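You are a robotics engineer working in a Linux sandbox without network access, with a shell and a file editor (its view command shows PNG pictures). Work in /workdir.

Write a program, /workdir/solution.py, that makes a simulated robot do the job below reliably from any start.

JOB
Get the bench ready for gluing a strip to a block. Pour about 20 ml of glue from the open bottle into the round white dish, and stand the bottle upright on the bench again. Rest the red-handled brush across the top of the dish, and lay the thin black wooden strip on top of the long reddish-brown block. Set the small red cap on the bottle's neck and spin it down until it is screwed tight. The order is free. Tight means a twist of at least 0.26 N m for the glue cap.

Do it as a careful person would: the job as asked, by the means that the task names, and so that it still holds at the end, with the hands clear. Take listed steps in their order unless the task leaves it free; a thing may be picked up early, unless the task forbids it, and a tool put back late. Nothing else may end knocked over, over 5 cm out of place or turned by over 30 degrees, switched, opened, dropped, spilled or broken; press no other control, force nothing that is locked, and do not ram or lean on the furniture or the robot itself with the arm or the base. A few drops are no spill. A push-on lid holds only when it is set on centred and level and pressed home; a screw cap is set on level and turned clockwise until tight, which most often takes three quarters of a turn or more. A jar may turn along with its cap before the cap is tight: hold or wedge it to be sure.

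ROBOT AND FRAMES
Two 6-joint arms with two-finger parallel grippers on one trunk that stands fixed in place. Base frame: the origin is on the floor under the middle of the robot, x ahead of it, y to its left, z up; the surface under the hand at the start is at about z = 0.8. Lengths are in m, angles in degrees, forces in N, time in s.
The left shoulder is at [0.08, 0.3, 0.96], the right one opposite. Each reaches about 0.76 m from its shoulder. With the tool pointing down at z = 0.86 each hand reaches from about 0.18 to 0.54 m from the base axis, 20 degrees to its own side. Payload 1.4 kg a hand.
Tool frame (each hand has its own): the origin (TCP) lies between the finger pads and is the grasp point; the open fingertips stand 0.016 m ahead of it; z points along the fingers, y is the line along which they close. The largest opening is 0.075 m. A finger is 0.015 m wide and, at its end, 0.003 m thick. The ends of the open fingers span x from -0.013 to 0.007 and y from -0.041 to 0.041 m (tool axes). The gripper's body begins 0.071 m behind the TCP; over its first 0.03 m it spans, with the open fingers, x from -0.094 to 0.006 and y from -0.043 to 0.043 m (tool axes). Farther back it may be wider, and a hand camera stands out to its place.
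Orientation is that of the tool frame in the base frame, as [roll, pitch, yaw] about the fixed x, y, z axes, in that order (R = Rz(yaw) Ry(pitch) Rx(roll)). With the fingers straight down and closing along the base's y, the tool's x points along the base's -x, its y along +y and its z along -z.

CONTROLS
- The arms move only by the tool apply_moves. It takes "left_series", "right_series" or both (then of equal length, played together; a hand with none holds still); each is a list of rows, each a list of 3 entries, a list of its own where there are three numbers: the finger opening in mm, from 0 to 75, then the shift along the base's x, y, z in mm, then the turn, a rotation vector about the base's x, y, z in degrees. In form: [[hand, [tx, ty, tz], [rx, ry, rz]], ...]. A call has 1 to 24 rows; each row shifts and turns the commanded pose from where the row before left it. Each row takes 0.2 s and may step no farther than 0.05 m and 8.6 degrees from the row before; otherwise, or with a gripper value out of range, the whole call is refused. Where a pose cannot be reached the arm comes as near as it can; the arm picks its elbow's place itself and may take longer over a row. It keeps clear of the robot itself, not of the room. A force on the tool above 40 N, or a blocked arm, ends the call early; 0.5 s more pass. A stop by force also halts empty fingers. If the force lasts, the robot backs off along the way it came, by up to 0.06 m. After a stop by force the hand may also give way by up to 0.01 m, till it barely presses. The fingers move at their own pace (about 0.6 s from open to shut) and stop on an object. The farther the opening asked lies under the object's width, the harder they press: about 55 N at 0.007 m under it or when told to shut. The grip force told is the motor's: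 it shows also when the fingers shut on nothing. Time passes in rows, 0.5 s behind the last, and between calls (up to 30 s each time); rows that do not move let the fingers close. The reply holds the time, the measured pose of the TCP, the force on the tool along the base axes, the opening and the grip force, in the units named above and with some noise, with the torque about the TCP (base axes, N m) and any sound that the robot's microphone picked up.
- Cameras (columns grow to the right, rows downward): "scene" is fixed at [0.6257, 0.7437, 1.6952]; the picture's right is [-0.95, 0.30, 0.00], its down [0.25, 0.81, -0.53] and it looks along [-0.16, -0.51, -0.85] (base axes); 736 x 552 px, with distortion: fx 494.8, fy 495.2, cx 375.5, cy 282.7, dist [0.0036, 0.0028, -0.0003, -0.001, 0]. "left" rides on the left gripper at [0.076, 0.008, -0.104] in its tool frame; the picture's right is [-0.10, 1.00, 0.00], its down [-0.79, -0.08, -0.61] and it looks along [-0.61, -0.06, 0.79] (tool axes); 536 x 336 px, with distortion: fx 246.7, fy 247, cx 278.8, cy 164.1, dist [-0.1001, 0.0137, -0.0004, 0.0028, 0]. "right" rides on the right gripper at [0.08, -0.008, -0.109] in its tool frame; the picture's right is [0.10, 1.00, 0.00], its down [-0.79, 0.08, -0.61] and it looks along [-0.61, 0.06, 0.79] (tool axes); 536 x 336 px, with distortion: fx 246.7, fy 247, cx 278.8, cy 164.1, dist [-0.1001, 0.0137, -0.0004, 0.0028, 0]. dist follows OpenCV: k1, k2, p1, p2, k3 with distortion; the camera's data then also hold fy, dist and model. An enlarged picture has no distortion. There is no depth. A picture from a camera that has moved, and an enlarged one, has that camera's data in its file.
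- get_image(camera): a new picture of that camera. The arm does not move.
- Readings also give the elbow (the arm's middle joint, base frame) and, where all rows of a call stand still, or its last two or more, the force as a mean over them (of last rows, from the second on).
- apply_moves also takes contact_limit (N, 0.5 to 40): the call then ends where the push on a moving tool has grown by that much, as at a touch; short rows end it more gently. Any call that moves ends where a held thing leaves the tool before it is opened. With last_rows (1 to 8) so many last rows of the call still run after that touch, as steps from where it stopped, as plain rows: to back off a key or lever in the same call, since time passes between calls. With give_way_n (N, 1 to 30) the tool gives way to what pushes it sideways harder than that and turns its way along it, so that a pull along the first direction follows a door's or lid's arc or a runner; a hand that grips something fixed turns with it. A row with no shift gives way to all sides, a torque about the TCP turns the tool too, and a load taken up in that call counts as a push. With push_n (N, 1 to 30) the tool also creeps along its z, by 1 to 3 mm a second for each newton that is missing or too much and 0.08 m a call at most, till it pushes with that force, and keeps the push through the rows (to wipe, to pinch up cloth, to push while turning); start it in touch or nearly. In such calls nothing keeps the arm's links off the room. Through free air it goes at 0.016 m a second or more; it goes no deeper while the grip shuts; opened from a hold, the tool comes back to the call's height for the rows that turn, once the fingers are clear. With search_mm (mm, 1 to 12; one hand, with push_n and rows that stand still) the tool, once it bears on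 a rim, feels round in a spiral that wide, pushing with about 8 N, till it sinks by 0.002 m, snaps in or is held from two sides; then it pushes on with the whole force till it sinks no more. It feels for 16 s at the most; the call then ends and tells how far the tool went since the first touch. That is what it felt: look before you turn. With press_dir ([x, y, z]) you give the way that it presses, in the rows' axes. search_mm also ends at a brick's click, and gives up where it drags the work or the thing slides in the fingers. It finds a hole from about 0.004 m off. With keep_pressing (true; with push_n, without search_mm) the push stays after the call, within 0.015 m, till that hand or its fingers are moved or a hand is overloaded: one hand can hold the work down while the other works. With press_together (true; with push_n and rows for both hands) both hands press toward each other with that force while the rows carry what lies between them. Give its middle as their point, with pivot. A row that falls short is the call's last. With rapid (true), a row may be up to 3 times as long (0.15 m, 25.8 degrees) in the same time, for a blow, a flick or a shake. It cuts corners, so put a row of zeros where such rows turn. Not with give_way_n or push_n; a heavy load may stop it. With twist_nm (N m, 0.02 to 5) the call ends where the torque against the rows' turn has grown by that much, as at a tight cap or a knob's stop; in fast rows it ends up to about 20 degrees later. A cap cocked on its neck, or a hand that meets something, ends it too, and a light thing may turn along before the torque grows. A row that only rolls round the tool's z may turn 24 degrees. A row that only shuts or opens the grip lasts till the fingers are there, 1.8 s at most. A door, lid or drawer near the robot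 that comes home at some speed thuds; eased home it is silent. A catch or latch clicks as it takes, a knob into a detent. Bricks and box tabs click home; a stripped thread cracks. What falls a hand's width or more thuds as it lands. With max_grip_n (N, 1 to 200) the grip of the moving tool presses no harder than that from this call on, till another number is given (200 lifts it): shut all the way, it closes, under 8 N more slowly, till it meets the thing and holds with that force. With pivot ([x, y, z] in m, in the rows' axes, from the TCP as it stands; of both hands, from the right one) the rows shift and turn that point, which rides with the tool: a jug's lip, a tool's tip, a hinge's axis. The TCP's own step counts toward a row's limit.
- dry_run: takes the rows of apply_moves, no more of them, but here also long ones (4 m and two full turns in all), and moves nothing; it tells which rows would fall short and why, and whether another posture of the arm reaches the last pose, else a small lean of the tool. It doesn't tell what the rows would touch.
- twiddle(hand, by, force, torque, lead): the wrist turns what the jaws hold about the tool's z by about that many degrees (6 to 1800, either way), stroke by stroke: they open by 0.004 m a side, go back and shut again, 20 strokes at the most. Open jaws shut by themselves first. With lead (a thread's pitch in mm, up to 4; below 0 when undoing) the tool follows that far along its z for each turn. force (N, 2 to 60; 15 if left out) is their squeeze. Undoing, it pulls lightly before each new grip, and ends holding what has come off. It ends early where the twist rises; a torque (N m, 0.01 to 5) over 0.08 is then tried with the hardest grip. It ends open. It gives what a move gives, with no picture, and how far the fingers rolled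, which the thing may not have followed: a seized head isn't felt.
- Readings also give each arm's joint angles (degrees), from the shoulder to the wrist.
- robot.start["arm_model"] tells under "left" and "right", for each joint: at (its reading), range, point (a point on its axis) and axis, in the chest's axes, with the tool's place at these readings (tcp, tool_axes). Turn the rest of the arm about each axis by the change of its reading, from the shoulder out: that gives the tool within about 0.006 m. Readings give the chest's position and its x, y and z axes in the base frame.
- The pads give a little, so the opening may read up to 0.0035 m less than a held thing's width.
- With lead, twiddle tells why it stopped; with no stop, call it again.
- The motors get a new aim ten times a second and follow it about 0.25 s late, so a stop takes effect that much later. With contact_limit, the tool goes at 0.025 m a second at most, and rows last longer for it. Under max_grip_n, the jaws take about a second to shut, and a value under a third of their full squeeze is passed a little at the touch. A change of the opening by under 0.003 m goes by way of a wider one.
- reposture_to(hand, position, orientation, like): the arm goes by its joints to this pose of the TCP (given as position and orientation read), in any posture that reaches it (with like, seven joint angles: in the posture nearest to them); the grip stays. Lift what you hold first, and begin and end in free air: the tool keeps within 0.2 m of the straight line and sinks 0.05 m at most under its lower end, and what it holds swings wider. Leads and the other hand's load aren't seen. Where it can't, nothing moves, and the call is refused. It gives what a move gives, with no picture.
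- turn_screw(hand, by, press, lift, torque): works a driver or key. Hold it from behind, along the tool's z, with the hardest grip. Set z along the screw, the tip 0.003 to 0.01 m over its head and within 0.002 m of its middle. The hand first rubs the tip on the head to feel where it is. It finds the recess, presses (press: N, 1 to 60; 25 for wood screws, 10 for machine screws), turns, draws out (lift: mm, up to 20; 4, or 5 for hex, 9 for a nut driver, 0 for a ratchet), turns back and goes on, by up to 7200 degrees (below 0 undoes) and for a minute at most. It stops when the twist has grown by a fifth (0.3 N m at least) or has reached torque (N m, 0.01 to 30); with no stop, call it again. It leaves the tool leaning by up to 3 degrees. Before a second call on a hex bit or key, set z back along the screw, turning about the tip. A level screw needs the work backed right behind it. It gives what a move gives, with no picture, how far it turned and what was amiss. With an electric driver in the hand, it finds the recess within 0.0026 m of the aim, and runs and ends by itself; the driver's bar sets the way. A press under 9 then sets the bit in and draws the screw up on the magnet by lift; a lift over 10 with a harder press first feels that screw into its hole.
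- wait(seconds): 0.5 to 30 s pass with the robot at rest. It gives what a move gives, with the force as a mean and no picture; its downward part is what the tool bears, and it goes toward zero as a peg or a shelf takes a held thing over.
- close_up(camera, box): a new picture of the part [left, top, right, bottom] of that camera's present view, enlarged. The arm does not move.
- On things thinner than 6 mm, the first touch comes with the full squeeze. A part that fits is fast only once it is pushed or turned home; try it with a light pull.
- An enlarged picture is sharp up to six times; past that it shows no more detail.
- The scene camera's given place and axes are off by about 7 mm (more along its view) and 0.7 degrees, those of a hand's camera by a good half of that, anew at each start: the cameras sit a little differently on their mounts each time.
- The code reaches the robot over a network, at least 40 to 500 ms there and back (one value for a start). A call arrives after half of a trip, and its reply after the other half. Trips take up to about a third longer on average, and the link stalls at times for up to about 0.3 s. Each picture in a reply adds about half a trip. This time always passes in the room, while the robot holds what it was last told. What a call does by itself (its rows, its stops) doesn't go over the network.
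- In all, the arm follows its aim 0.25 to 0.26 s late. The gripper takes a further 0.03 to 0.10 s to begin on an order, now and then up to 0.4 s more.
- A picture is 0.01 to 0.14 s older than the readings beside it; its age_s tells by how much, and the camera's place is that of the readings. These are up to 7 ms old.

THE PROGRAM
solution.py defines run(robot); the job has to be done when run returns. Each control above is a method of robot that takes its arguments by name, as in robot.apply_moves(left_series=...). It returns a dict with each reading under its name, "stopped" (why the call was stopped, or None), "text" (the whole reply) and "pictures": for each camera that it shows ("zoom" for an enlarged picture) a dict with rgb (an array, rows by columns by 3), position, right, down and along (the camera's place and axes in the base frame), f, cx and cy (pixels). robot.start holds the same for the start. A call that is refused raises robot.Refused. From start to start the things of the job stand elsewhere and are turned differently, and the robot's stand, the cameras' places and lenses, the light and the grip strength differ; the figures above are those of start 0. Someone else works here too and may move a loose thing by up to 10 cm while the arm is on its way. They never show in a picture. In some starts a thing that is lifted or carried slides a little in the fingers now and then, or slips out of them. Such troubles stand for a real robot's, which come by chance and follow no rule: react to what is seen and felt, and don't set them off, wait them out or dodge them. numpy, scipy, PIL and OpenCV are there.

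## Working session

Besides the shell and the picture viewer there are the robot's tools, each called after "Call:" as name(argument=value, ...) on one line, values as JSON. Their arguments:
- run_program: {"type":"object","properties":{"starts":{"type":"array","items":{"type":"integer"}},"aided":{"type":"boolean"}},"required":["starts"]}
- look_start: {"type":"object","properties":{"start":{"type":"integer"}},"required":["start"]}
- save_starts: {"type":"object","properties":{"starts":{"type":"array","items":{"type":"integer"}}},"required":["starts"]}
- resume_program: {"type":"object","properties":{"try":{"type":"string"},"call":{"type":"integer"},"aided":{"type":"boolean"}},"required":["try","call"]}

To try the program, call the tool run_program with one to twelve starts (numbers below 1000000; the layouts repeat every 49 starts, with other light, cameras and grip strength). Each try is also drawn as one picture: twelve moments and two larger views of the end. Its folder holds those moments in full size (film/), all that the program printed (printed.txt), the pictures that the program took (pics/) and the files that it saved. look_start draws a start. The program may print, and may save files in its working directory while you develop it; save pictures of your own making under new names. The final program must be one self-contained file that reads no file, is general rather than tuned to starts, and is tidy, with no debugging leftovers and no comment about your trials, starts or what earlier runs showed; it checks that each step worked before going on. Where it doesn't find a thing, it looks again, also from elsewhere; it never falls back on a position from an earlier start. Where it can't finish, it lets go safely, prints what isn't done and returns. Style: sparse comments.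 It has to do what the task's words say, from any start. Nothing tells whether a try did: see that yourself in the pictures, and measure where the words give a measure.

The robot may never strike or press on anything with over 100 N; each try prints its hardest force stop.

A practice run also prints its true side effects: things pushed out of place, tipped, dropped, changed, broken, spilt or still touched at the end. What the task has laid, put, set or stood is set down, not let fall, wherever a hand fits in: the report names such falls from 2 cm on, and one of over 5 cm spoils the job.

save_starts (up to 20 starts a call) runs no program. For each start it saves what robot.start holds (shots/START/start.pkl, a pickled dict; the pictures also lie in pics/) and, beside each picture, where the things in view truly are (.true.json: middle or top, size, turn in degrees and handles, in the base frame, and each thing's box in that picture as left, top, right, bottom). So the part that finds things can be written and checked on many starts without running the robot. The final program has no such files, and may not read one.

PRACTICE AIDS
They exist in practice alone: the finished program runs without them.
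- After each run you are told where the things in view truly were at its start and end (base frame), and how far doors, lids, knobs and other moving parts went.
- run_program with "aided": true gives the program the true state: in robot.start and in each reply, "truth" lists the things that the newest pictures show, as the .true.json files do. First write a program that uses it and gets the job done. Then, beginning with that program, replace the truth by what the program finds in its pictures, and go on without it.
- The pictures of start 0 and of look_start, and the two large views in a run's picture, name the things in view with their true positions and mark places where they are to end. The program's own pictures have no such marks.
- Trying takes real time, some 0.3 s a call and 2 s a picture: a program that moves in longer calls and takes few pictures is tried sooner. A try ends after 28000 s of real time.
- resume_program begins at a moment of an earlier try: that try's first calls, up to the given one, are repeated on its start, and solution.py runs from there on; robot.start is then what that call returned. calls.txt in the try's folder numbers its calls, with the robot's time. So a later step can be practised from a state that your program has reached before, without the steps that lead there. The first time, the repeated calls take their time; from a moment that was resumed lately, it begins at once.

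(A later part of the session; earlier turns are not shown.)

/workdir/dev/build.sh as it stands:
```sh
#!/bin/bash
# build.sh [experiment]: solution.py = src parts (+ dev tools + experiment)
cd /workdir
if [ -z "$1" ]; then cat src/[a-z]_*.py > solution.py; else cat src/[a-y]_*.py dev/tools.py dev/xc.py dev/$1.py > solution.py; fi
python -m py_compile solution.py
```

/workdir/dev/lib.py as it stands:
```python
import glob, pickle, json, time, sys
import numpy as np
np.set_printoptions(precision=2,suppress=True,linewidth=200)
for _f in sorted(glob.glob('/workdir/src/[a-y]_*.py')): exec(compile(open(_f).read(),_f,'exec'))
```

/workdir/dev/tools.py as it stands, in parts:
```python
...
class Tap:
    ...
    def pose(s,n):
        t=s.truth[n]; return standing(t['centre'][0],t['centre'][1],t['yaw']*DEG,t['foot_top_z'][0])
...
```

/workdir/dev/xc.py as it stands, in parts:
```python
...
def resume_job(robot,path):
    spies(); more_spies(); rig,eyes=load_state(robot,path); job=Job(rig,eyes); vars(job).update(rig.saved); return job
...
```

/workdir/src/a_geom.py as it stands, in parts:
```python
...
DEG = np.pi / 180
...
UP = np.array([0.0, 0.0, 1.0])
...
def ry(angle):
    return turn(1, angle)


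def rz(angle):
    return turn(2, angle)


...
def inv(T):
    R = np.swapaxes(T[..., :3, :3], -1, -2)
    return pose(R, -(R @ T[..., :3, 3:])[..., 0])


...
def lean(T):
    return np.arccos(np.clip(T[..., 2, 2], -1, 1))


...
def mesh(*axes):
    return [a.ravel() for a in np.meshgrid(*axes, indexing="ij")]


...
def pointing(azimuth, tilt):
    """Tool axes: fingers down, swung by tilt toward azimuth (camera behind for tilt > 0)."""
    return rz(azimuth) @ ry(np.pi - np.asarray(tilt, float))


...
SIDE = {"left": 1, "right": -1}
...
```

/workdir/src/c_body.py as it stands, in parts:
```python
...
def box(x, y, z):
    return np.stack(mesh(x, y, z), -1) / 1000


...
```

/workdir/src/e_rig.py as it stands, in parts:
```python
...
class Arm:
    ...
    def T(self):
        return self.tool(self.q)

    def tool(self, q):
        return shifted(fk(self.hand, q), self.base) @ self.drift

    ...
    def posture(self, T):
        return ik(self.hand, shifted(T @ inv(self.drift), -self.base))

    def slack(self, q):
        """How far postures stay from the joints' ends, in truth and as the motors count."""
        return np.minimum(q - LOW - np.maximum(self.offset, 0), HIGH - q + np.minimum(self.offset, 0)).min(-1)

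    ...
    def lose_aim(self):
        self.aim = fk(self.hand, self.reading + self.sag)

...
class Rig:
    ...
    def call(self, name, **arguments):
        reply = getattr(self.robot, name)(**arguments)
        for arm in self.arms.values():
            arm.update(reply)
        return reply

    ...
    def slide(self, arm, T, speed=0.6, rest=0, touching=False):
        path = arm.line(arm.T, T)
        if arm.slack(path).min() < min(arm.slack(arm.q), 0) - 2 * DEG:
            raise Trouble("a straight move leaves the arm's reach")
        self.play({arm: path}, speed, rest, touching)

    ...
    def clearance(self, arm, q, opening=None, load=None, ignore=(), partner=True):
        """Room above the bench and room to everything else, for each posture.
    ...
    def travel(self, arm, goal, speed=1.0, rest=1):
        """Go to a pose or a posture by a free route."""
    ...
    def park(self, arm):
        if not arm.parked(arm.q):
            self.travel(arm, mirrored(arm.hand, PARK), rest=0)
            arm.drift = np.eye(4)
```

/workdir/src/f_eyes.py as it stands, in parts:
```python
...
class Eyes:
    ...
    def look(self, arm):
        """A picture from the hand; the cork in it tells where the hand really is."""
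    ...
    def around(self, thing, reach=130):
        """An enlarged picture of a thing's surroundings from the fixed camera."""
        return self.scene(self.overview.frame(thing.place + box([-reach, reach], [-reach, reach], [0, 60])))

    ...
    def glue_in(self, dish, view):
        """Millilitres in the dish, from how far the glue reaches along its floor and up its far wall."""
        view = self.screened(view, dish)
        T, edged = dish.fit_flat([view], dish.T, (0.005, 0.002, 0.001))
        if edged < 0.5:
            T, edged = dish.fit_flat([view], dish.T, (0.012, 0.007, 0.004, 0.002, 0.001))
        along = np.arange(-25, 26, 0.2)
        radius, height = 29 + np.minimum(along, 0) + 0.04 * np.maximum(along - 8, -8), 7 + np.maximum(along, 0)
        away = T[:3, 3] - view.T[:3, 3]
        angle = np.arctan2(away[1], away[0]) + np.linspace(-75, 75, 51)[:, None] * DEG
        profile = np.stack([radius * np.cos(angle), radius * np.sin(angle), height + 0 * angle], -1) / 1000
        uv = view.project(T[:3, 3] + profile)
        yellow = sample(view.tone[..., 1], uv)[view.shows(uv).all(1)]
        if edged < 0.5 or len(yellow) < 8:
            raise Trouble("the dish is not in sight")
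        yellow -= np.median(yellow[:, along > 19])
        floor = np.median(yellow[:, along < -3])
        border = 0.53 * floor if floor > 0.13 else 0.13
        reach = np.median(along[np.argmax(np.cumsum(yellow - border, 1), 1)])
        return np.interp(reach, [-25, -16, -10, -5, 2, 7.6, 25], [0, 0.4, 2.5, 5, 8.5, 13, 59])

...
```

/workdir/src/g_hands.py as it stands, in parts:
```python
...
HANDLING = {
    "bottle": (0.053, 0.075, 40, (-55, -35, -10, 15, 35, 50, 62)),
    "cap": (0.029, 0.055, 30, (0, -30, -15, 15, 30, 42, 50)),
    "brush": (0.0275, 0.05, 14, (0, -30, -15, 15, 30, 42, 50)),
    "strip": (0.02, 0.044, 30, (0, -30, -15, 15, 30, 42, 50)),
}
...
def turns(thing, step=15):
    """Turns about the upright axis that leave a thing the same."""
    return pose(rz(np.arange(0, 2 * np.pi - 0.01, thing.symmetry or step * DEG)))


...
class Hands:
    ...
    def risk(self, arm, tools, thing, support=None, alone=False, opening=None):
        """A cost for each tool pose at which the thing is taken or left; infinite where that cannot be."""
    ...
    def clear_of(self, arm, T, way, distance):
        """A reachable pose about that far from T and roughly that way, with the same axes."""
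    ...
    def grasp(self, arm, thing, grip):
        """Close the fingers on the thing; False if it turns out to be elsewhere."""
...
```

```bash
cd /workdir; cat dev/gl.sh dev/lg.sh dev/off.py; for f in dev/x{5,6,7,8,9,10,19,20,21,22}.py; do echo "== $f"; head -c 700 $f; done
```

```text
#!/bin/bash
cd /workdir/runs; for d in $1_start*; do echo -n "${d#*start}: "; grep -E "glue " $d/log.txt | awk '$4>0{printf "%s@%s ", $4,$6}' | cut -c1-200; done
#!/bin/bash
# lg.sh run from to [pattern]
awk -v a=$2 -v b=$3 '{n=substr($1,2)+0; if(n>=a&&n<=b) print}' /workdir/runs/$1/log.txt | grep -v hunted | grep -E "${4:-.}" | sed 's/  */ /g; s/\[ /[/g' | cut -c1-${W:-130} | head -${N:-45}
from lib import *
exec(open('/workdir/dev/tools.py').read())
class Fake:
    Refused=Exception
    def __init__(s,start): s.start=start
def truth_of(S):
    out={}
    for f in glob.glob(f'/workdir/shots/{S}/pics/000_*.true.json'):
        for t in json.load(open(f))['things']: out[NM.get(t['name'],t['name'])]=t
    return out
def world(S):
    st=pickle.load(open(f'/workdir/shots/{S}/start.pkl','rb')); tap=Tap(Fake(st)); tap.truth=truth_of(S); rig=Rig(tap); use_truth(rig)
    for a in rig.arms.values(): a.reading=mirrored(a.hand,PARK)
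    return rig
def loadview(run,name,key):
    d=pickle.load(open(f'/workdir/runs/{run}/{name}.pkl','rb'))[key]
    v=View(dict(rgb=d['rgb'],f=d['f'][0],fy=d['f'][1],cx=d['c'][0]+.5,cy=d['c'][1]+.5,dist=d['dist']),d['T'],d['cork'])
    v.hidden=np.unpackbits(d['hidden'])[:v.shape[0]*v.shape[1]].reshape(v.shape)>0; return v
def load(run,name): return pickle.load(open(f'/workdir/runs/{run}/{name}.pkl','rb'))
def outline(im,view,th,T,c=(0,255,255),s=1):
    for _,part in th.parts:
        cv2.polylines(im,[np.round((cv2.convexHull(view.project(carry(T,part)).astype(np.float32))+.5)*s*8-4).astype(np.int32)],True,c,1,cv2.LINE_AA,3)
def circle(im,view,T,r,z,c=(0,255,255),s=1):
    uv=view.project(carry(T,lathe((r,z),count=60)))
    for u in (uv+.5)*s-.5: cv2.circle(im,tuple(np.round(u*8).astype(int).tolist()),6,c,-1,cv2.LINE_AA,3)
def big(view,s=2): return cv2.resize(view.rgb,None,fx=s,fy=s,interpolation=cv2.INTER_CUBIC)
def show(ims,cols=2,name='/tmp/v.png'):
    h=max(i.shape[0] for i in ims); w=max(i.shape[1] for i in ims); ims=[np.pad(i,((0,h-i.shape[0]),(0,w-i.shape[1]),(0,0))) for i in ims]
    while len(ims)%cols: ims.append(ims[0]*0)
    cv2.imwrite(name,np.vstack([np.hstack(ims[i:i+cols]) for i in range(0,len(ims),cols)])[...,::-1])
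CAL=[f'015_start{k}' for k in [1,7,12,*range(16,25)]]
RUNS=[f'007_start{k}' for k in (0,2,3)]+[f'014_start{k}' for k in range(4,16) if k not in(7,12)]+CAL
def survey_of(run):
    rig,eyes=load_state(Fake(pickle.load(open(f'/workdir/runs/{run}/state_survey.pkl','rb'))['start']),f'/workdir/runs/{run}/state_survey.pkl')
    return rig,eyes,[loadview(run,os.path.basename(f)[:-4],'v') for f in sorted(glob.glob(f'/workdir/runs/{run}/view*.pkl'))]
def align(A,B):
    a,b=A.mean(0),B.mean(0); H=(A-a).T@(B-b); t=np.arctan2(H[0,1]-H[1,0],H[0,0]+H[1,1]); R=rz(t); return pose(R,np.r_[b,0]-R@np.r_[a,0])
def state(run,name):
    p=f'/workdir/runs/{run}/state_{name}.pkl'; return load_state(Fake(pickle.load(open(p,'rb'))['start']),p)
def picture(run,n):
    d=json.load(open(f'/workdir/runs/{run}/pics/{n}.json')); d['rgb']=cv2.imread(f'/workdir/runs/{run}/pics/{n}.png')[...,::-1].copy(); return d
== dev/x5.py
def run(robot):
    tap=Tap(robot); rng=np.random.default_rng(0); last=robot.start
    cmd={h:read_pose(last,h) for h in SIDE}; log=[]
    def send(Q,rest=0,tag=''):
        S={}
        for h in SIDE:
            rows=[]
            for q in Q:
                T=fk(h,mirrored(h,q)); rows.append([75,((T[:3,3]-cmd[h][:3,3])*1000).tolist(),(rotvec(T[:3,:3]@cmd[h][:3,:3].T)/DEG).tolist()]); cmd[h]=T
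            S[h+'_series']=rows+[[75,[0,0,0],[0,0,0]]]*rest
        note(tap.apply_moves(**S),Q[-1],tag)
    def note(r,q,tag): log.append((tag,r['time_s'],q,{h:mirrored(h,read_joints(r,h)) for h in SIDE},{h:np.r_[r[h+'_ft_force'],r[h+'_moment']] for h in SIDE}))
    q=ik('left',cmd['left'])
    for== dev/x6.py
def run(robot):
    rig,eyes=load_state(robot,'/workdir/runs/009_start1/state_held.pkl'); tap=rig.robot
    L,R=rig.arms['left'],rig.arms['right']; b,d=rig.things['bottle'],rig.things['dish']
    for a in (L,R): a.lose_aim()
    A=R.T; print(A[:3,3]*1000,R.width)
    for k in range(1,9):
        rig.slide(R,shifted(A,[0,0,.004*k]),.2,rest=2); v=eyes.look(R); keep(f'l{k}',v=v); print(k,R.width,tap.log[-2][2]['right_gripper_force'],R.T[:3,3]*1000,R.force,tap.truth['bottle']['centre'],tap.truth['bottle']['tilt'],R.sag/DEG)
    T=shifted(L.T,[0,0,0]); rng=np.random.default_rng(0)
    for c,t in (([.45,.4,.9],0),([.68,.38,.9],50)):
        rig.travel(L,pose(pointing(0,t*DEG),c))
        for k in == dev/x7.py
def run(robot):
    rig,eyes=load_state(robot,'/workdir/runs/007_start1/state_survey.pkl'); tap=rig.robot
    L,R=rig.arms['left'],rig.arms['right']; b,d=rig.things['bottle'],rig.things['dish']
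    for a in (L,R): a.lose_aim()
    rig.park(L)
    def grasp(): return pose(rz(160*DEG),b.T[:3,3])@pose(pointing(0,-55*DEG),[-.002,0,.057])
    G=grasp(); P=shifted(G,-.05*G[:3,2]); rig.travel(R,P); v=eyes.look(R); keep('pre',v=v)
    b.T=shifted(b.T,[.002,-.001,0]); G=grasp()
    rig.slide(R,shifted(G,-.02*G[:3,2]),.5); rig.slide(R,G,.4,rest=1); rig.settle(R,G); v=eyes.look(R); keep('at',v=v,z=eyes.zoom(R,v,ring(b.T,30,(60,114)))); rig.settle(R,G)
    r=rig.fingers(R,0,max_grip_n=40); print(R.width== dev/x8.py
def run(robot):
    tap=Tap(robot); rig=Rig(tap); eyes=Eyes(rig); t0=time.process_time()
    views=eyes.survey()
    for k,v in enumerate(views): keep(f'view{k:02d}',v=v)
    save_state(rig,eyes,'survey')
    print(round(time.process_time()-t0),rig.low,rig.high,' | '.join(n+(' MISS' if t.T is None else ' ?' if n not in tap.truth else f' {(t.place-tap.pose(n)[:3,3])[:2]*1000}') for n,t in rig.things.items()))
== dev/x9.py
def run(robot):
    spies(); tap=Tap(robot); rig=Rig(tap); eyes=Eyes(rig); job=Job(rig,eyes)
    eyes.survey(); save_state(rig,eyes,'survey')
    if attempt(rig,job.rest_brush): attempt(rig,job.lay_strip)
== dev/x10.py
def run(robot):
    spies(); rig,eyes=load_state(robot,'/workdir/runs/019_start11/state_survey.pkl'); tap=rig.robot; job=Job(rig,eyes)
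    for a in rig.arms.values(): a.lose_aim()
    L=rig.arms['left']
    def pl(s,r,paths,*a,**k):
        print(tap.count,(L.T[:3,3]*1000).round(1),'tilt',round(np.arccos(-L.T[2,2])/DEG),'aim-read',((L.aim-fk('left',L.reading))[:3,3]*1000).round(1),tap.last['left_ft_force'],tap.truth['brush']['centre'])
        if L.T[2,3]<.84: v=eyes.look(L); keep(f'd{tap.count}_brush',v=v,T=job.brush.T); print('   look',(L.T[:3,3]*1000).round(1),v.located)
    spy(Rig,'play',pl)
    job.hands.pull_in(job.brush)
== dev/x19.py
def run(robot):
    only('set_cap','tighten'); job=start(robot,600,3); guarded(job,job.work); say(job.rig,'end',err(job.rig,job.bottle),err(job.rig,job.cap))
== dev/x20.py
def run(robot):
    job=resume_job(robot,'/workdir/runs/046_start88/state_19_lay_strip.pkl'); rig,eyes=job.rig,job.eyes
    watchdog(900,3); rig.call('wait',seconds=.5)
    for a in rig.arms.values(): a.lose_aim()
    for a in rig.arms.values(): rig.park(a)
    eyes.review(eyes.tiles()); job.brush.lost=True
    only('rest_brush'); guarded(job,job.work)
== dev/x21.py
def run(robot):
    job=start(robot,900,99); rig,H=job.rig,job.hands; tap=rig.robot; rnd=np.random.default_rng(1); out=[]
    try:
      for k,name in enumerate(['brush','brush','strip','brush','brush','cap','brush','brush','strip','cap']):
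        th=rig.things[name]; f=HANDLING[name][2]
        if name=='brush': f=(15,40)[sum(o[0]=='b' for o in out)%2]; HANDLING[name]=(*HANDLING[name][:2],f,HANDLING[name][3])
        tag=f'{name[0]}{f}'
        try:
            job.eyes.hunt(th); arm=H.fetch(th,np.zeros((2,len(grips(th))))); t0=tap.t; tag+=arm.hand[0]+f'{lean(arm.T@pose(rx(np.pi)))/DEG:.0f}'
            for j in range(2):
                spots=H.spots(th); d=np.linalg.norm(spots[:,:3,3]-th== dev/x22.py
def run(robot):
    job=resume_job(robot,'/workdir/runs/066_start111/state_204_tighten.pkl'); rig=job.rig; arm=rig.arms['right']
    call=Rig.call
    def c(s,name,**k):
        if name=='apply_moves' and len(k.get('right_series',[]))>3: print('DRY',robot.dry_run(right_series=k['right_series'])['text'][:900])
        r=call(s,name,**k); print(name,len(k.get('right_series',[])),(arm.q/DEG).round(),'aim',(ik('right',arm.aim)/DEG).round(),extra(r)); return r
    Rig.call=c
    play=Rig.play
    def p(s,paths,speed=1.,rest=0,touching=False):
        for a,path in paths.items():
            print((path[::len(path)//12+1]/DEG).round()); print('sag',a.sag/DEG)
        play(s,paths,speed,rest,touchi
```

```bash
cd /workdir; cat src/e_rig.py; sed -n 1,189p src/a_geom.py | grep -n "^def \|^[A-Z_]* = "
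```

```text
# ---------------------------------------------------------------- moving

ASTRAY = (0.04, 10 * DEG)
PARK = np.array([15, -45, 118, 55, 0, 0]) * DEG
SURVEY = np.array([[6, 11, 105, 30, 20, -92], [2, 23, 77, 74, -2, -61], [-17, 19, 84, 60, -26, -17],
                   [-10, 25, 74, 61, 14, 29], [-18, 25, 75, 73, -14, 60]]) * DEG


def mirrored(hand, q):
    return q * np.array([SIDE[hand], 1, 1, 1, SIDE[hand], SIDE[hand]])


def joint_path(a, b):
    return np.linspace(a, b, int(abs(b - a).max() / (1.5 * DEG)) + 2)


def pace(hand, path, speed):
    """Postures one row apart, in runs short enough for one call that each ease in and out."""
    T = fk(hand, path)
    distance, angle = gap(T[:-1], T[1:])
    cost = np.max([distance / 0.034, angle / (6 * DEG), abs(np.diff(path, axis=0)).max(1) / (7 * DEG)], 0)
    at = np.r_[0, np.cumsum(cost / speed + 1e-9)]
    calls = int(at[-1] / 20) + 1
    count = int(np.ceil(at[-1] / calls + 0.7))
    share = np.cumsum([min(k + 1, count - k, 2) for k in range(count)], dtype=float)
    return [np.array([np.interp((k + share / share[-1]) * at[-1] / calls, at, joint) for joint in path.T]).T
            for k in range(calls)]


class Arm:
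    """One arm: its readings, what has been learnt about their errors, and what it holds."""

    def __init__(self, hand, start):
        self.hand = hand
        self.offset, self.base, self.drift = np.zeros(6), np.zeros(3), np.eye(4)
        self.sag = np.zeros(6)
        self.aim = read_pose(start, hand)
        self.mount = inv(self.aim) @ camera_pose(start["pictures"][hand])
        self.opening = 0.075
        self.held = self.hold = self.first_hold = self.hold_bias = None
        self.update(start)

    def update(self, reply):
        self.reading = read_joints(reply, self.hand)
        self.width = reply[self.hand + "_gripper_width"]
        self.moment = np.array(reply[self.hand + "_moment"])
        self.follow()

    def follow(self):
        if self.held:
            self.held.T = self.T @ self.hold

    @property
    def q(self):
        return self.reading + self.offset

    @property
    def T(self):
        return self.tool(self.q)

    def tool(self, q):
        return shifted(fk(self.hand, q), self.base) @ self.drift

    def drift_to(self, T):
        """The drift with which the present readings would mean this pose."""
        return inv(shifted(fk(self.hand, self.q), self.base)) @ T

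    def posture(self, T):
        return ik(self.hand, shifted(T @ inv(self.drift), -self.base))

    def slack(self, q):
        """How far postures stay from the joints' ends, in truth and as the motors count."""
        return np.minimum(q - LOW - np.maximum(self.offset, 0), HIGH - q + np.minimum(self.offset, 0)).min(-1)

    def parked(self, q):
        return abs(q - mirrored(self.hand, PARK)).max() < 8 * DEG

    def line(self, A, B):
        distance, angle = gap(A, B)
        return self.posture(blend(A, B, np.linspace(0, 1, int(max(distance / 0.008, angle / (2 * DEG))) + 2)))

    def levelled(self, q):
        """The nearest posture with the wrist in the same place in which the load leans by less than 50 degrees."""
        T = self.tool(q)
        wrist = carry(T, -TOOL)[0]
        R = spin(box(*[np.arange(-900, 901, 100)] * 2, [0])) @ T[:3, :3]
        near = self.posture(pose(R, wrist + R @ TOOL))
        good = (lean(R @ self.hold[:3, :3]) < 50 * DEG) & (self.slack(near) > 2 * DEG)
        return near[np.argmin(np.linalg.norm(near - q, axis=1) + 9 * ~good)]

    def friction(self, q):
        reach = np.linalg.norm((links(self.hand, q)[3] - arm_base(self.hand))[:2])
        return np.array([0.15, np.interp(reach, [0.36, 0.52], [0.45, 0.8]), 0.33, 0.2, 0.26, 0.16]) * DEG

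    def row(self, T):
        shift, twist = T[:3, 3] - self.aim[:3, 3], rotvec(T[:3, :3] @ self.aim[:3, :3].T)
        share = 1 / max(1, np.linalg.norm(shift) / 0.049, np.linalg.norm(twist) / (8.5 * DEG))
        self.aim = pose(spin(twist * share) @ self.aim[:3, :3], self.aim[:3, 3] + shift * share)
        return [self.opening * 1000, (shift * share * 1000).tolist(), (twist * share / DEG).tolist()]

    def rows(self, postures):
        """Rows through the postures; each joint is led a little to overcome its friction."""
        last, way, rows = self.q, np.zeros(6), []
        for q in postures:
            way, last = np.clip(way + (q - last) / (0.12 * DEG), -1, 1), q
            command = q - self.offset + self.sag + self.friction(q) * way
            command[3:] = np.clip(command[3:], LOW[3:] + DEG, HIGH[3:] - DEG)
            rows.append(self.row(fk(self.hand, command)))
        return rows

    def learn(self, wanted):
        short = wanted - self.q
        self.sag = np.clip(self.sag + short - 0.5 * np.clip(short, -0.4 * DEG, 0.4 * DEG), -5 * DEG, 5 * DEG)

    def lose_aim(self):
        self.aim = fk(self.hand, self.reading + self.sag)

    def still(self, count):
        return [[self.opening * 1000, [0, 0, 0], [0, 0, 0]] for _ in range(count)]

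    def spheres(self, q=None, opening=None):
        q = self.q if q is None else q
        hand = gripper_spheres(max(self.width, self.opening) if opening is None else opening, self.mount[:3, 3])
        centres, radii = link_spheres(self.hand, q)
        return np.concatenate([carry(self.tool(q), hand[:, :3]), centres + self.base], -2), np.r_[hand[:, 3], radii]


class Rig:
    """Both arms in the room: free space, routes and moves."""

    def __init__(self, robot):
        self.robot = robot
        self.arms = {hand: Arm(hand, robot.start) for hand in SIDE}
        self.things = make_things()
        self.low = self.high = None
        self.random = np.random.default_rng(0)

    def other(self, arm):
        return self.arms["left" if arm.hand == "right" else "right"]

    def call(self, name, **arguments):
        reply = getattr(self.robot, name)(**arguments)
        for arm in self.arms.values():
            arm.update(reply)
        return reply

    def move(self, series, **options):
        """Send rows; returns why they ended early, if they did."""
        reply = self.call("apply_moves", **series, **options)
        return reply["stopped"] or ("the arm fell short" if "out of reach" in reply["text"] else None)

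    def play(self, paths, speed=1.0, rest=0, touching=False):
        """Follow one path of postures for each arm."""
        runs = {arm: pace(arm.hand, path, speed) for arm, path in paths.items()}
        for k in range(max(map(len, runs.values()))):
            rows = {arm: arm.rows(run[k]) for arm, run in runs.items() if k < len(run)}
            count = min(max(map(len, rows.values())) + rest * all(k + 1 >= len(run) for run in runs.values()), 24)
            series = {arm.hand + "_series": own + arm.still(count - len(own)) for arm, own in rows.items()}
            stopped = self.move(series)
            if not touching and any(np.greater(gap(arm.T, arm.tool(runs[arm][k][-1])), ASTRAY).any() for arm in rows):
                stopped = stopped or "the arm did not get there"
            for arm in rows:
                if stopped:
                    arm.lose_aim()
                elif not touching:
                    arm.learn(runs[arm][k][-1])
            if stopped:
                self.call("wait", seconds=0.7)
                raise Trouble(f"a move was stopped: {stopped}")

    def slide(self, arm, T, speed=0.6, rest=0, touching=False):
        path = arm.line(arm.T, T)
        if arm.slack(path).min() < min(arm.slack(arm.q), 0) - 2 * DEG:
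            raise Trouble("a straight move leaves the arm's reach")
        self.play({arm: path}, speed, rest, touching)

    def settle(self, arm, T, within=0.0015, tries=5):
        for _ in range(tries):
            distance, angle = gap(arm.T, T)
            if distance < within and angle < within * 10:
                break
            self.slide(arm, T, 0.5, rest=1)

    def fingers(self, arm, opening, **options):
        arm.opening = opening
        if self.move({arm.hand + "_series": arm.still(2)}, **options):
            arm.lose_aim()

    def clearance(self, arm, q, opening=None, load=None, ignore=(), partner=True):
        """Room above the bench and room to everything else, for each posture.

        Fingertips and load are meant to come near the bench and count as 5 mm higher.
        """
        centres, radii = arm.spheres(q, opening)
        allowance = 0.005 * (np.arange(len(radii)) < 24)
        thing, hold = load or (arm.held, arm.hold)
        if thing:
            skin = thing.skin[::len(thing.skin) // 60 + 1]
            centres = np.concatenate([centres, carry(arm.tool(q) @ hold, skin)], 1)
            radii, allowance = np.r_[radii, np.zeros(len(skin))], np.r_[allowance, np.full(len(skin), 0.005)]
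        x, y, z = np.moveaxis(centres, -1, 0)
        walls = np.minimum(self.high[0] - x, np.maximum(y - self.low[1] + 0.04, z - 1.08) - 0.01)
        body = np.minimum(np.maximum(np.maximum(x - 0.16, abs(y) - 0.42), z - 0.9), np.hypot(x + 0.06, y) - 0.06)
        room = np.minimum(walls, np.where(radii > 0.044, 1, body)) - radii
        sizes = np.broadcast_to(radii, room.shape)
        low = np.nonzero(z - radii < BENCH + 0.17)
        points = centres[low]
        for other in self.things.values():
            if other.T is not None and other is not thing and other not in ignore:
                near = (abs(points - other.place) < other.size.max() + 0.06).all(1)
                where = low[0][near], low[1][near]
                room[where] = np.minimum(room[where], other.distance(points[near]) - sizes[where])
        if partner is not False:
            beside = self.other(arm)
            partner = partner if np.ndim(partner) else beside.q
            theirs, their_radii = beside.spheres(partner)
            near = np.nonzero(((centres > theirs.min(0) - 0.13) & (centres < theirs.max(0) + 0.13)).all(-1))
            if len(near[0]):
                apart = (cdist(centres[near], theirs) - their_radii).min(1) - 0.02 * beside.parked(partner)
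                room[near] = np.minimum(room[near], apart - sizes[near] - 0.004)
        return (z - radii + allowance).min(1) - BENCH, np.minimum(room.min(1), 0.05)

    def passable(self, arm, path, margin):
        if arm.slack(path).min() < min(1.5 * DEG, arm.slack(path[0]), arm.slack(path[-1])) - 0.5 * DEG:
            return False
        T = arm.tool(path)
        if arm.held and arm.held.name == "bottle":
            tilt = lean(T @ arm.hold)
            if tilt.max() > max(tilt[0], tilt[-1], 56 * DEG) + 2 * DEG:
                return False
        distance, angle = gap(T[:-1], T[1:])
        run = np.r_[0, np.cumsum(distance + 0.05 * angle)]
        for room, need in zip(self.clearance(arm, path), (0.02, margin)):
            near_ends = np.minimum(room[0] + 0.15 * run, room[-1] + 0.15 * (run[-1] - run))
            if (room < np.minimum(need, near_ends) - 0.002).any():
                return False
        return True

    def routes(self, arm, goal):
        """Paths to a posture, the short and low ones first."""
        start = arm.q
        A, B = arm.tool(start), arm.tool(goal)
        yield joint_path(start, goal)
        yield arm.line(A, B)
        for height, back in [(0.85, 0), (0.875, 0), (0.91, 0), (0.91, 0.05), (0.96, 0), (0.96, 0.06), (1.02, 0.04)]:
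            ends = []
            for T in (A, B):
                inward = unit((arm_base(arm.hand) - T[:3, 3]) * [1, 1, 0])
                ends.append(arm.line(T, shifted(T, UP * max(height - T[2, 3], 0) + back * inward)))
            yield np.vstack([ends[0], joint_path(ends[0][-1], ends[1][-1]), ends[1][::-1]])
            yield np.vstack([ends[0], arm.line(arm.tool(ends[0][-1]), arm.tool(ends[1][-1])), ends[1][::-1]])
            if arm.held and arm.held.name == "bottle":
                stops = [ends[0][-1], *map(arm.levelled, np.linspace(ends[0][-1], ends[1][-1], 5)[1:-1]), ends[1][-1]]
                yield np.vstack([ends[0], *map(joint_path, stops, stops[1:]), ends[1][::-1]])
        for k in range(200):
            vias = []
            for T in (A, B):
                R = rz(self.random.normal(0, 0.3)) @ T[:3, :3]
                vias.append(arm.posture(pose(R, T[:3, 3] + self.random.normal([-0.03, 0, 0.06], 0.03 + k / 4000))))
            if self.random.random() < 0.3:
                vias.insert(1, mirrored(arm.hand, SURVEY[2] + self.random.normal(0, 0.25, 6)))
            if arm.slack(np.array(vias)).min() > 2 * DEG:
                stops = [start] + vias + [goal]
                yield np.vstack(list(map(joint_path, stops, stops[1:])))

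    def travel(self, arm, goal, speed=1.0, rest=1):
        """Go to a pose or a posture by a free route."""
        goal = arm.posture(goal) if goal.shape == (4, 4) else goal
        for margin in (0.022, 0.008):
            for path in self.routes(arm, goal):
                if self.passable(arm, path, margin):
                    return self.play({arm: path}, speed if margin > 0.01 else min(speed, 0.5), rest)
        raise Trouble(f"no free route for the {arm.hand} arm")

    def park(self, arm):
        if not arm.parked(arm.q):
            self.travel(arm, mirrored(arm.hand, PARK), rest=0)
            arm.drift = np.eye(4)


14:DEG = np.pi / 180
15:BENCH = 0.8
16:UP = np.array([0.0, 0.0, 1.0])
25:def turn(axis, angle):
36:def rx(angle):
40:def ry(angle):
44:def rz(angle):
48:def pose(R=np.eye(3), p=(0, 0, 0)):
55:def inv(T):
60:def carry(T, points):
64:def shifted(T, by):
68:def rotvec(R):
72:def spin(vector):
76:def nudge(x):
80:def gap(A, B):
87:def blend(A, B, t):
93:def standing(x, y, yaw=0.0, z=BENCH):
98:def heading(T):
102:def lean(T):
106:def unit(v):
110:def mesh(*axes):
114:def solve(misfit, spread, rounds=6):
125:def pointing(azimuth, tilt):
132:SIDE = {"left": 1, "right": -1}
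134:TOOL = np.array([0.044, 0.0, 0.1665])
135:LOW = np.array([-110, -85, 24, -88, -88, -118]) * DEG
136:HIGH = np.array([110, 115, 172, 88, 88, 118]) * DEG
139:def arm_base(hand):
143:def links(hand, q):
156:def fk(hand, q):
160:def ik(hand, T):
177:def read_pose(reply, hand):
182:def read_joints(reply, hand):
```

```bash
cd /workdir; bash dev/gl.sh 071; ls runs/071_start*/state_*set_cap.pkl; cd dev; python amounts.py 071
```

```text
213: 1.1@83.8 4.7@85.5 9.6@86.1 12.4@86.5 12.8@86.6 13.5@87.0 14.1@87.2 16.2@87.8 17.8@87.6 18.3@69.4 
218: 0.2@84.9 4.0@85.1 5.8@86.3 10.7@87.3 12.5@87.7 13.0@87.3 13.5@87.8 15.1@88.0 16.7@89.1 17.8@88.7 18.3@88.5 19.3@67.8 
219: 2.1@84.0 5.3@85.3 10.9@85.8 12.8@86.3 13.5@86.5 14.1@86.7 14.6@87.4 16.7@87.4 18.3@87.6 18.8@69.1 
220: 0.2@84.3 2.3@84.8 4.3@86.1 7.0@86.9 12.2@88.2 13.5@88.0 14.6@88.4 17.2@88.4 17.8@88.7 19.3@89.0 20.4@68.7 
221: 1.9@84.2 4.9@85.1 7.0@86.0 11.6@87.4 14.1@87.3 15.1@87.3 16.7@87.3 18.3@87.3 19.9@68.6 
222: 2.4@85.6 4.2@86.7 6.2@87.9 11.2@88.7 13.0@88.9 13.0@89.0 15.6@89.9 17.2@89.8 18.8@89.7 19.9@68.5 
223: 0.3@84.2 3.0@85.2 5.6@86.1 7.3@86.9 13.0@88.1 14.6@88.1 16.7@88.1 17.8@88.1 18.8@88.1 19.3@69.0 
224: 2.8@85.8 5.7@86.8 11.6@87.4 14.1@88.2 14.6@87.9 15.1@88.2 16.7@88.4 18.8@88.4 20.4@68.7 
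225: 2.5@84.1 4.2@85.4 6.9@86.0 11.2@87.0 13.0@87.5 14.1@87.5 15.1@87.6 18.3@88.0 20.9@68.6 
226: 0.7@84.3 3.1@85.1 6.0@86.3 10.7@86.8 12.4@87.6 12.8@87.5 14.1@88.0 14.6@88.5 16.2@88.6 17.2@88.5 17.8@88.5 18.8@88.6 19.9@69.2 
227: 2.1@85.9 5.0@86.8 9.3@87.8 12.4@88.2 13.0@88.6 14.1@88.9 16.2@88.9 17.2@89.1 17.8@89.1 18.8@89.3 19.9@68.9 
228: 3.9@85.7 6.4@86.6 9.3@87.6 13.0@88.1 13.5@88.1 14.6@88.3 16.2@89.1 17.2@89.0 18.8@89.0 19.3@68.9 
runs/071_start213/state_135_set_cap.pkl
runs/071_start218/state_115_set_cap.pkl
runs/071_start219/state_112_set_cap.pkl
runs/071_start220/state_143_set_cap.pkl
runs/071_start221/state_128_set_cap.pkl
runs/071_start222/state_157_set_cap.pkl
runs/071_start223/state_114_set_cap.pkl
runs/071_start224/state_182_set_cap.pkl
runs/071_start225/state_112_set_cap.pkl
runs/071_start226/state_140_set_cap.pkl
runs/071_start227/state_115_set_cap.pkl
runs/071_start228/state_140_set_cap.pkl
213 14.6 ml 1.00 18.3; 218 17.8 ml 1.00 19.3; 219 17.2 ml 1.00 18.8; 220 17.2 ml 1.00 20.4; 221 15.6 ml 0.99 19.9; 222 17.2 ml 1.00 19.9; 223 16.7 ml 0.99 19.3; 224 18.3 ml 1.00 20.4; 225 19.9 ml 1.00 20.9; 226 18.8 ml 1.00 19.9; 227 17.8 ml 1.00 19.9; 228 17.2 ml 1.00 19.3; 
```

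```bash
cd /workdir; cat > dev/x23.py <<'EOF'
def run(robot):
    job=resume_job(robot,'/workdir/runs/071_start219/state_112_set_cap.pkl'); rig,eyes,H=job.rig,job.eyes,job.hands; d=job.dish; tap=rig.robot
    rig.call('wait',seconds=.5)
    for a in rig.arms.values(): a.lose_aim()
    for a in rig.arms.values(): rig.park(a)
    HANDLING['dish']=(0.069,0.075,25,(55,))
    G=np.array([pose(pointing(0,t*DEG),[0,0,.024]) for t in (25,35,45,55,62)])
    tools=d.T@turns(d,5)[:,None]@G
    costs=np.array([H.risk(a,tools,d) for a in H.arms])
    a,k,t=np.unravel_index(np.argmin(costs),costs.shape); arm=H.arms[a]; print(arm.hand,costs.min(),t)
    print(H.grasp(arm,d,turns(d,5)[k]@G[t]),arm.width)
    rig.slide(arm,H.clear_of(arm,arm.T,UP,.08),.3,rest=1)
    az,tilt,roll=mesh(np.arange(0,360,10)*DEG,[125*DEG,135*DEG],np.arange(0,360,10)*DEG)
    best=None
    for p in ([.42,0,.93],[.45,.2*SIDE[arm.hand],.93],[.5,.1*SIDE[arm.hand],.95],d.place+.03*UP):
        q=arm.posture(pose(rz(az)@ry(tilt)@rz(roll),np.array(p))@inv(arm.hold)); q=q[arm.slack(q)>5*DEG]
        if not len(q): continue
        f,r=rig.clearance(arm,q); q=q[(f>.03)&(r>.02)]
        if len(q):
            c=abs(q-arm.q).max(1)
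            if best is None or c.min()<best[0]: best=c.min(),q[np.argmin(c)]
    rig.travel(arm,best[1],.5,rest=2)
    for _ in range(3):
        rig.call('wait',seconds=20); v=eyes.look(arm); print(tap.truth['dish'])
    eyes.around(d)
EOF
bash dev/build.sh x23; sed -n 110,114p runs/071_start219/calls.txt
```

```text
110 201.2 s apply_moves
111 204.2 s apply_moves
112 204.5 s get_image
113 208.2 s apply_moves
114 211.2 s apply_moves
```

Call:
resume_program(try="071_start219", call=112, aided=true)

```text
start 219: the program crashed; ended at 233 s after 15 calls; force stops 0; side effects: glue dish was pushed out of place; glue dish is still touched; picture: runs/074_start219/film.png
truly, at the start (base frame, m): glue bottle middle [0.57, -0.059, 0.857], turned -171.0 degrees; glue dish middle [0.409, -0.203, 0.817], turned 97.0 degrees; cork-faced assembly bench top [0.59, 0.07, 0.8], turned -180.0 degrees; glue brush middle [0.432, 0.258, 0.808], turned -176.0 degrees; ebony strip middle [0.446, -0.01, 0.803], turned 102.0 degrees; mahogany block middle [0.471, -0.379, 0.809], turned -114.0 degrees; glue cap middle [0.47, 0.071, 0.812], turned -180.0 degrees; felt buffing block middle [0.64, 0.091, 0.815], turned -180.0 degrees
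truly, at the end (base frame, m): glue bottle middle [0.344, -0.006, 0.857], turned -137.0 degrees; glue dish middle [0.402, -0.205, 0.891], turned 97.0 degrees; cork-faced assembly bench top [0.59, 0.07, 0.8], turned -180.0 degrees; glue brush middle [0.432, 0.258, 0.808], turned -176.0 degrees; ebony strip middle [0.467, -0.378, 0.821], turned 66.0 degrees; mahogany block middle [0.471, -0.379, 0.809], turned -114.0 degrees; glue cap middle [0.47, 0.071, 0.812], turned -180.0 degrees; felt buffing block middle [0.64, 0.091, 0.815], turned -180.0 degrees
right 0.009369221296335007 0
True 0.0679
Traceback (most recent call last):
  File "solution.py", line 2288, in run
    rig.travel(arm,best[1],.5,rest=2)
                   ~~~~^^^
TypeError: 'NoneType' object is not subscriptable
```

```bash
cd /workdir; python - <<'EOF'
s=open('dev/x23.py').read()
s=s.replace("for t in (25,35,45,55,62)","for t in (55,62)")
s=s.replace("[125*DEG,135*DEG]","[112*DEG,125*DEG]")
s=s.replace("for p in ([.42,0,.93],[.45,.2*SIDE[arm.hand],.93],[.5,.1*SIDE[arm.hand],.95],d.place+.03*UP):","for p in box([400,500,600],[-300,-150,0,150,300],[900,960]):")
s=s.replace("c=abs(q-arm.q).max(1)","c=abs(q-arm.q).max(1)*.3-lean(arm.tool(q)@arm.hold)*3+np.linalg.norm(p-d.place)")
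open('dev/x23.py','w').write(s)
EOF
bash dev/build.sh x23
```

```text
(no output)
```

Call:
resume_program(try="071_start219", call=112, aided=true)

```text
start 219: the program ran to its end; ended at 321 s after 28 calls; force stops 0; side effects: glue dish tipped; spilled 18 ml or g; glue dish was pushed out of place; glue dish is still touched; something was spilt; picture: runs/075_start219/film.png
truly, at the start (base frame, m): glue bottle middle [0.57, -0.059, 0.857], turned -171.0 degrees; glue dish middle [0.409, -0.203, 0.817], turned 97.0 degrees; cork-faced assembly bench top [0.59, 0.07, 0.8], turned -180.0 degrees; glue brush middle [0.432, 0.258, 0.808], turned -176.0 degrees; ebony strip middle [0.446, -0.01, 0.803], turned 102.0 degrees; mahogany block middle [0.471, -0.379, 0.809], turned -114.0 degrees; glue cap middle [0.47, 0.071, 0.812], turned -180.0 degrees; felt buffing block middle [0.64, 0.091, 0.815], turned -180.0 degrees
truly, at the end (base frame, m): glue bottle middle [0.344, -0.006, 0.857], turned -137.0 degrees; glue dish middle [0.415, -0.13, 0.944], turned 147.0 degrees; cork-faced assembly bench top [0.59, 0.07, 0.8], turned -180.0 degrees; glue brush middle [0.432, 0.258, 0.808], turned -176.0 degrees; ebony strip middle [0.467, -0.378, 0.821], turned 66.0 degrees; mahogany block middle [0.471, -0.379, 0.809], turned -114.0 degrees; glue cap middle [0.47, 0.071, 0.812], turned -180.0 degrees; felt buffing block middle [0.64, 0.091, 0.815], turned -180.0 degrees
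left inf 0
True 0.0683
{'name': 'glue dish', 'centre': [0.415, -0.129, 0.945], 'size': [0.07, 0.068, 0.035], 'yaw': 147.0, 'tilt': 124, 'foot_top_z': [0.904, 0.986]}
{'name': 'glue dish', 'centre': [0.415, -0.13, 0.945], 'size': [0.07, 0.068, 0.035], 'yaw': 147.0, 'tilt': 124, 'foot_top_z': [0.904, 0.986]}
{'name': 'glue dish', 'centre': [0.415, -0.13, 0.944], 'size': [0.07, 0.068, 0.035], 'yaw': 147.0, 'tilt': 124, 'foot_top_z': [0.903, 0.986]}
```

View /workdir/runs/075_start219/film.png

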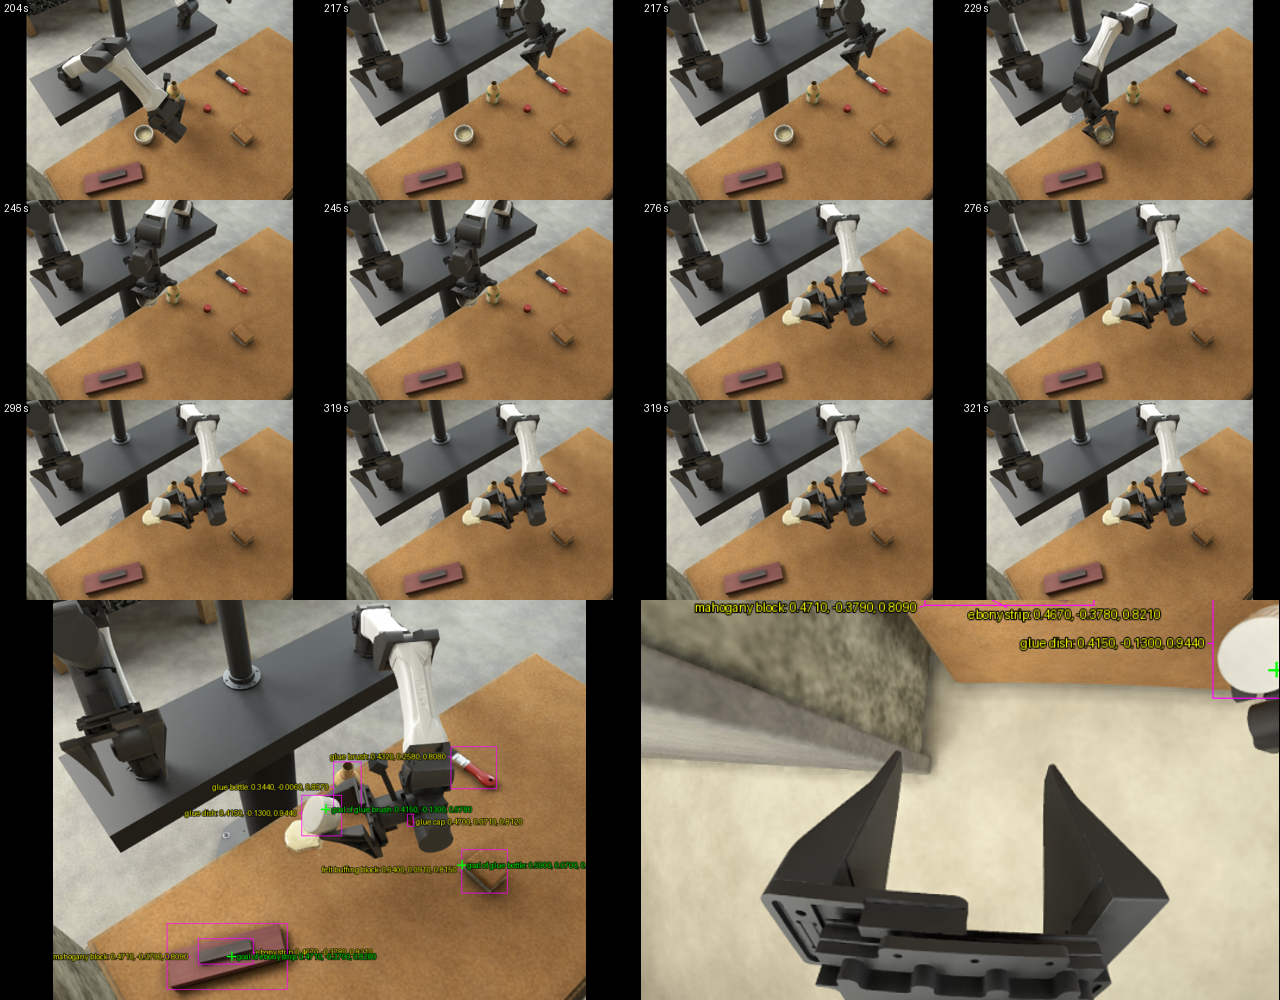

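```bash
cd /workdir; ls runs/075_start219/pics | tail; python - <<'EOF'
s=open('dev/x23.py').read()
s=s.replace("071_start219/state_112","071_start221/state_128").replace("for t in (55,62)","for t in (40,48,55,62)")
s=s.replace("    a,k,t=np.unravel","    costs=costs+[1.5,.7,.2,0]\n    a,k,t=np.unravel")
s=s.replace("[112*DEG,125*DEG]","[100*DEG,112*DEG,125*DEG]")
open('dev/x23.py','w').write(s)
EOF
bash dev/build.sh x23
```

```text
158_left.json
158_left.png
166_left.json
166_left.png
169_left.json
169_left.png
172_left.json
172_left.png
173_zoom.json
173_zoom.png
```

Call:
resume_program(try="071_start221", call=128, aided=true)

```text
start 221: the program ran to its end; ended at 328 s after 25 calls; force stops 0; side effects: glue dish tipped; spilled 18 ml or g; glue dish was pushed out of place; glue dish is still touched; something was spilt; picture: runs/076_start221/film.png
truly, at the start (base frame, m): glue bottle middle [0.397, -0.082, 0.857], turned 159.0 degrees; glue dish middle [0.568, -0.214, 0.817], turned -39.0 degrees; cork-faced assembly bench top [0.59, 0.02, 0.8], turned -180.0 degrees; glue brush middle [0.412, 0.335, 0.808], turned -70.0 degrees; ebony strip middle [0.486, -0.078, 0.803], turned -73.0 degrees; mahogany block middle [0.382, -0.262, 0.809], turned -93.0 degrees; glue cap middle [0.412, 0.12, 0.812], turned -180.0 degrees; felt buffing block middle [0.582, 0.14, 0.815], turned -180.0 degrees
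truly, at the end (base frame, m): glue bottle middle [0.413, -0.007, 0.857], turned -171.0 degrees; glue dish middle [0.41, -0.166, 0.95], turned 175.0 degrees; cork-faced assembly bench top [0.59, 0.02, 0.8], turned -180.0 degrees; glue brush middle [0.412, 0.335, 0.808], turned -70.0 degrees; ebony strip middle [0.381, -0.263, 0.821], turned -93.0 degrees; mahogany block middle [0.382, -0.262, 0.809], turned -94.0 degrees; glue cap middle [0.412, 0.12, 0.812], turned -180.0 degrees; felt buffing block middle [0.582, 0.14, 0.815], turned -180.0 degrees
right 0.7330869393641142 1
True 0.0671
{'name': 'glue dish', 'centre': [0.409, -0.165, 0.949], 'size': [0.07, 0.068, 0.035], 'yaw': 175.0, 'tilt': 121, 'foot_top_z': [0.898, 1.0]}
{'name': 'glue dish', 'centre': [0.409, -0.166, 0.949], 'size': [0.07, 0.068, 0.035], 'yaw': 175.0, 'tilt': 121, 'foot_top_z': [0.899, 1.0]}
{'name': 'glue dish', 'centre': [0.41, -0.166, 0.95], 'size': [0.07, 0.068, 0.035], 'yaw': 175.0, 'tilt': 121, 'foot_top_z': [0.899, 1.0]}
```

```bash
cd /workdir; sed -i 's#071_start221/state_128#071_start213/state_135#' dev/x23.py; bash dev/build.sh x23
```

```text
(no output)
```

Call:
resume_program(try="071_start213", call=135, aided=true)

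```text
start 213: the program ran to its end; ended at 375 s after 26 calls; force stops 0; side effects: glue dish tipped; spilled 19 ml or g; glue dish was pushed out of place; glue dish is still touched; something was spilt; picture: runs/077_start213/film.png
truly, at the start (base frame, m): glue bottle middle [0.582, 0.107, 0.857], turned 148.0 degrees; glue dish middle [0.601, -0.206, 0.817], turned 160.0 degrees; cork-faced assembly bench top [0.59, 0.02, 0.8], turned -180.0 degrees; glue brush middle [0.33, 0.331, 0.808], turned 65.0 degrees; ebony strip middle [0.447, 0.005, 0.803], turned -78.0 degrees; mahogany block middle [0.407, -0.298, 0.809], turned -116.0 degrees; glue cap middle [0.47, 0.17, 0.812], turned -180.0 degrees; felt buffing block middle [0.64, 0.19, 0.815], turned -180.0 degrees
truly, at the end (base frame, m): glue bottle middle [0.454, -0.04, 0.857], turned 149.0 degrees; glue dish middle [0.41, -0.165, 0.95], turned -23.0 degrees; cork-faced assembly bench top [0.59, 0.02, 0.8], turned -180.0 degrees; glue brush middle [0.33, 0.331, 0.808], turned 65.0 degrees; ebony strip middle [0.407, -0.299, 0.821], turned -117.0 degrees; mahogany block middle [0.407, -0.298, 0.809], turned -116.0 degrees; glue cap middle [0.47, 0.17, 0.812], turned -180.0 degrees; felt buffing block middle [0.64, 0.19, 0.815], turned -180.0 degrees
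right 0.7330869393641142 1
True 0.0678
{'name': 'glue dish', 'centre': [0.41, -0.164, 0.949], 'size': [0.07, 0.068, 0.035], 'yaw': -22.0, 'tilt': 120, 'foot_top_z': [0.899, 0.999]}
{'name': 'glue dish', 'centre': [0.41, -0.164, 0.95], 'size': [0.07, 0.068, 0.035], 'yaw': -22.0, 'tilt': 120, 'foot_top_z': [0.9, 0.999]}
{'name': 'glue dish', 'centre': [0.41, -0.165, 0.95], 'size': [0.07, 0.068, 0.035], 'yaw': -23.0, 'tilt': 120, 'foot_top_z': [0.9, 1.0]}
```

```bash
cd /workdir; sed -i 's/\[0, 0.4, 2.5, 5, 8.5, 13, 59\]/[0, 0.4, 2.5, 5, 8.5, 12, 58]/' src/f_eyes.py; bash dev/build.sh; diff solution.py dev/final_v2.py; ls runs/073_start24504/pics | grep png | tr '\n' ' '; tail -3 runs/073_start24504/calls.txt
```

```text
1389c1389
<         return np.interp(reach, [-25, -16, -10, -5, 2, 7.6, 25], [0, 0.4, 2.5, 5, 8.5, 12, 58])
---
>         return np.interp(reach, [-25, -16, -10, -5, 2, 7.6, 25], [0, 0.4, 2.5, 5, 8.5, 13, 59])
000_left.png 000_right.png 000_scene.png 002_zoom.png 003_zoom.png 004_zoom.png 007_left.png 008_right.png 010_left.png 011_right.png 014_left.png 015_right.png 017_left.png 018_right.png 021_left.png 022_right.png 027_right.png 030_right.png 032_right.png 036_right.png 038_right.png 042_right.png 050_right.png 054_right.png 056_right.png 059_right.png 066_right.png 071_right.png 075_right.png 076_zoom.png 080_right.png 081_zoom.png 088_right.png 090_right.png 092_right.png 098_right.png 102_right.png 103_right.png 107_right.png 110_left.png 112_left.png 113_zoom.png 115_right.png 117_zoom.png 125_right.png 135_right.png 143_right.png 145_right.png 147_right.png 154_right.png 158_right.png 159_right.png 163_right.png 167_left.png 168_left.png 169_zoom.png 171_right.png 173_zoom.png 175_zoom.png 177_zoom.png 179_zoom.png 182_zoom.png 184_zoom.png 186_zoom.png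 188_zoom.png 190_zoom.png 192_zoom.png 194_zoom.png 196_zoom.png 199_zoom.png 202_zoom.png 209_right.png 218_right.png 223_left.png 225_left.png 228_left.png 231_left.png 233_left.png 235_left.png 237_left.png 249_left.png 265_left.png 271_right.png 273_right.png 275_right.png 281_right.png 285_left.png 287_left.png 298_left.png 309_left.png 317_left.png 328_left.png 342_right.png 347_left.png 350_left.png 352_left.png 356_left.png 359_left.png 361_left.png 368_left.png 377_right.png 379_right.png 381_right.png 388_right.png 389_zoom.png 392_right.png 395_right.png 403_right.png 406_zoom.png 407_zoom.png 408_zoom.png 360 657.1 s close_up
361 657.5 s close_up
362 657.9 s close_up
```

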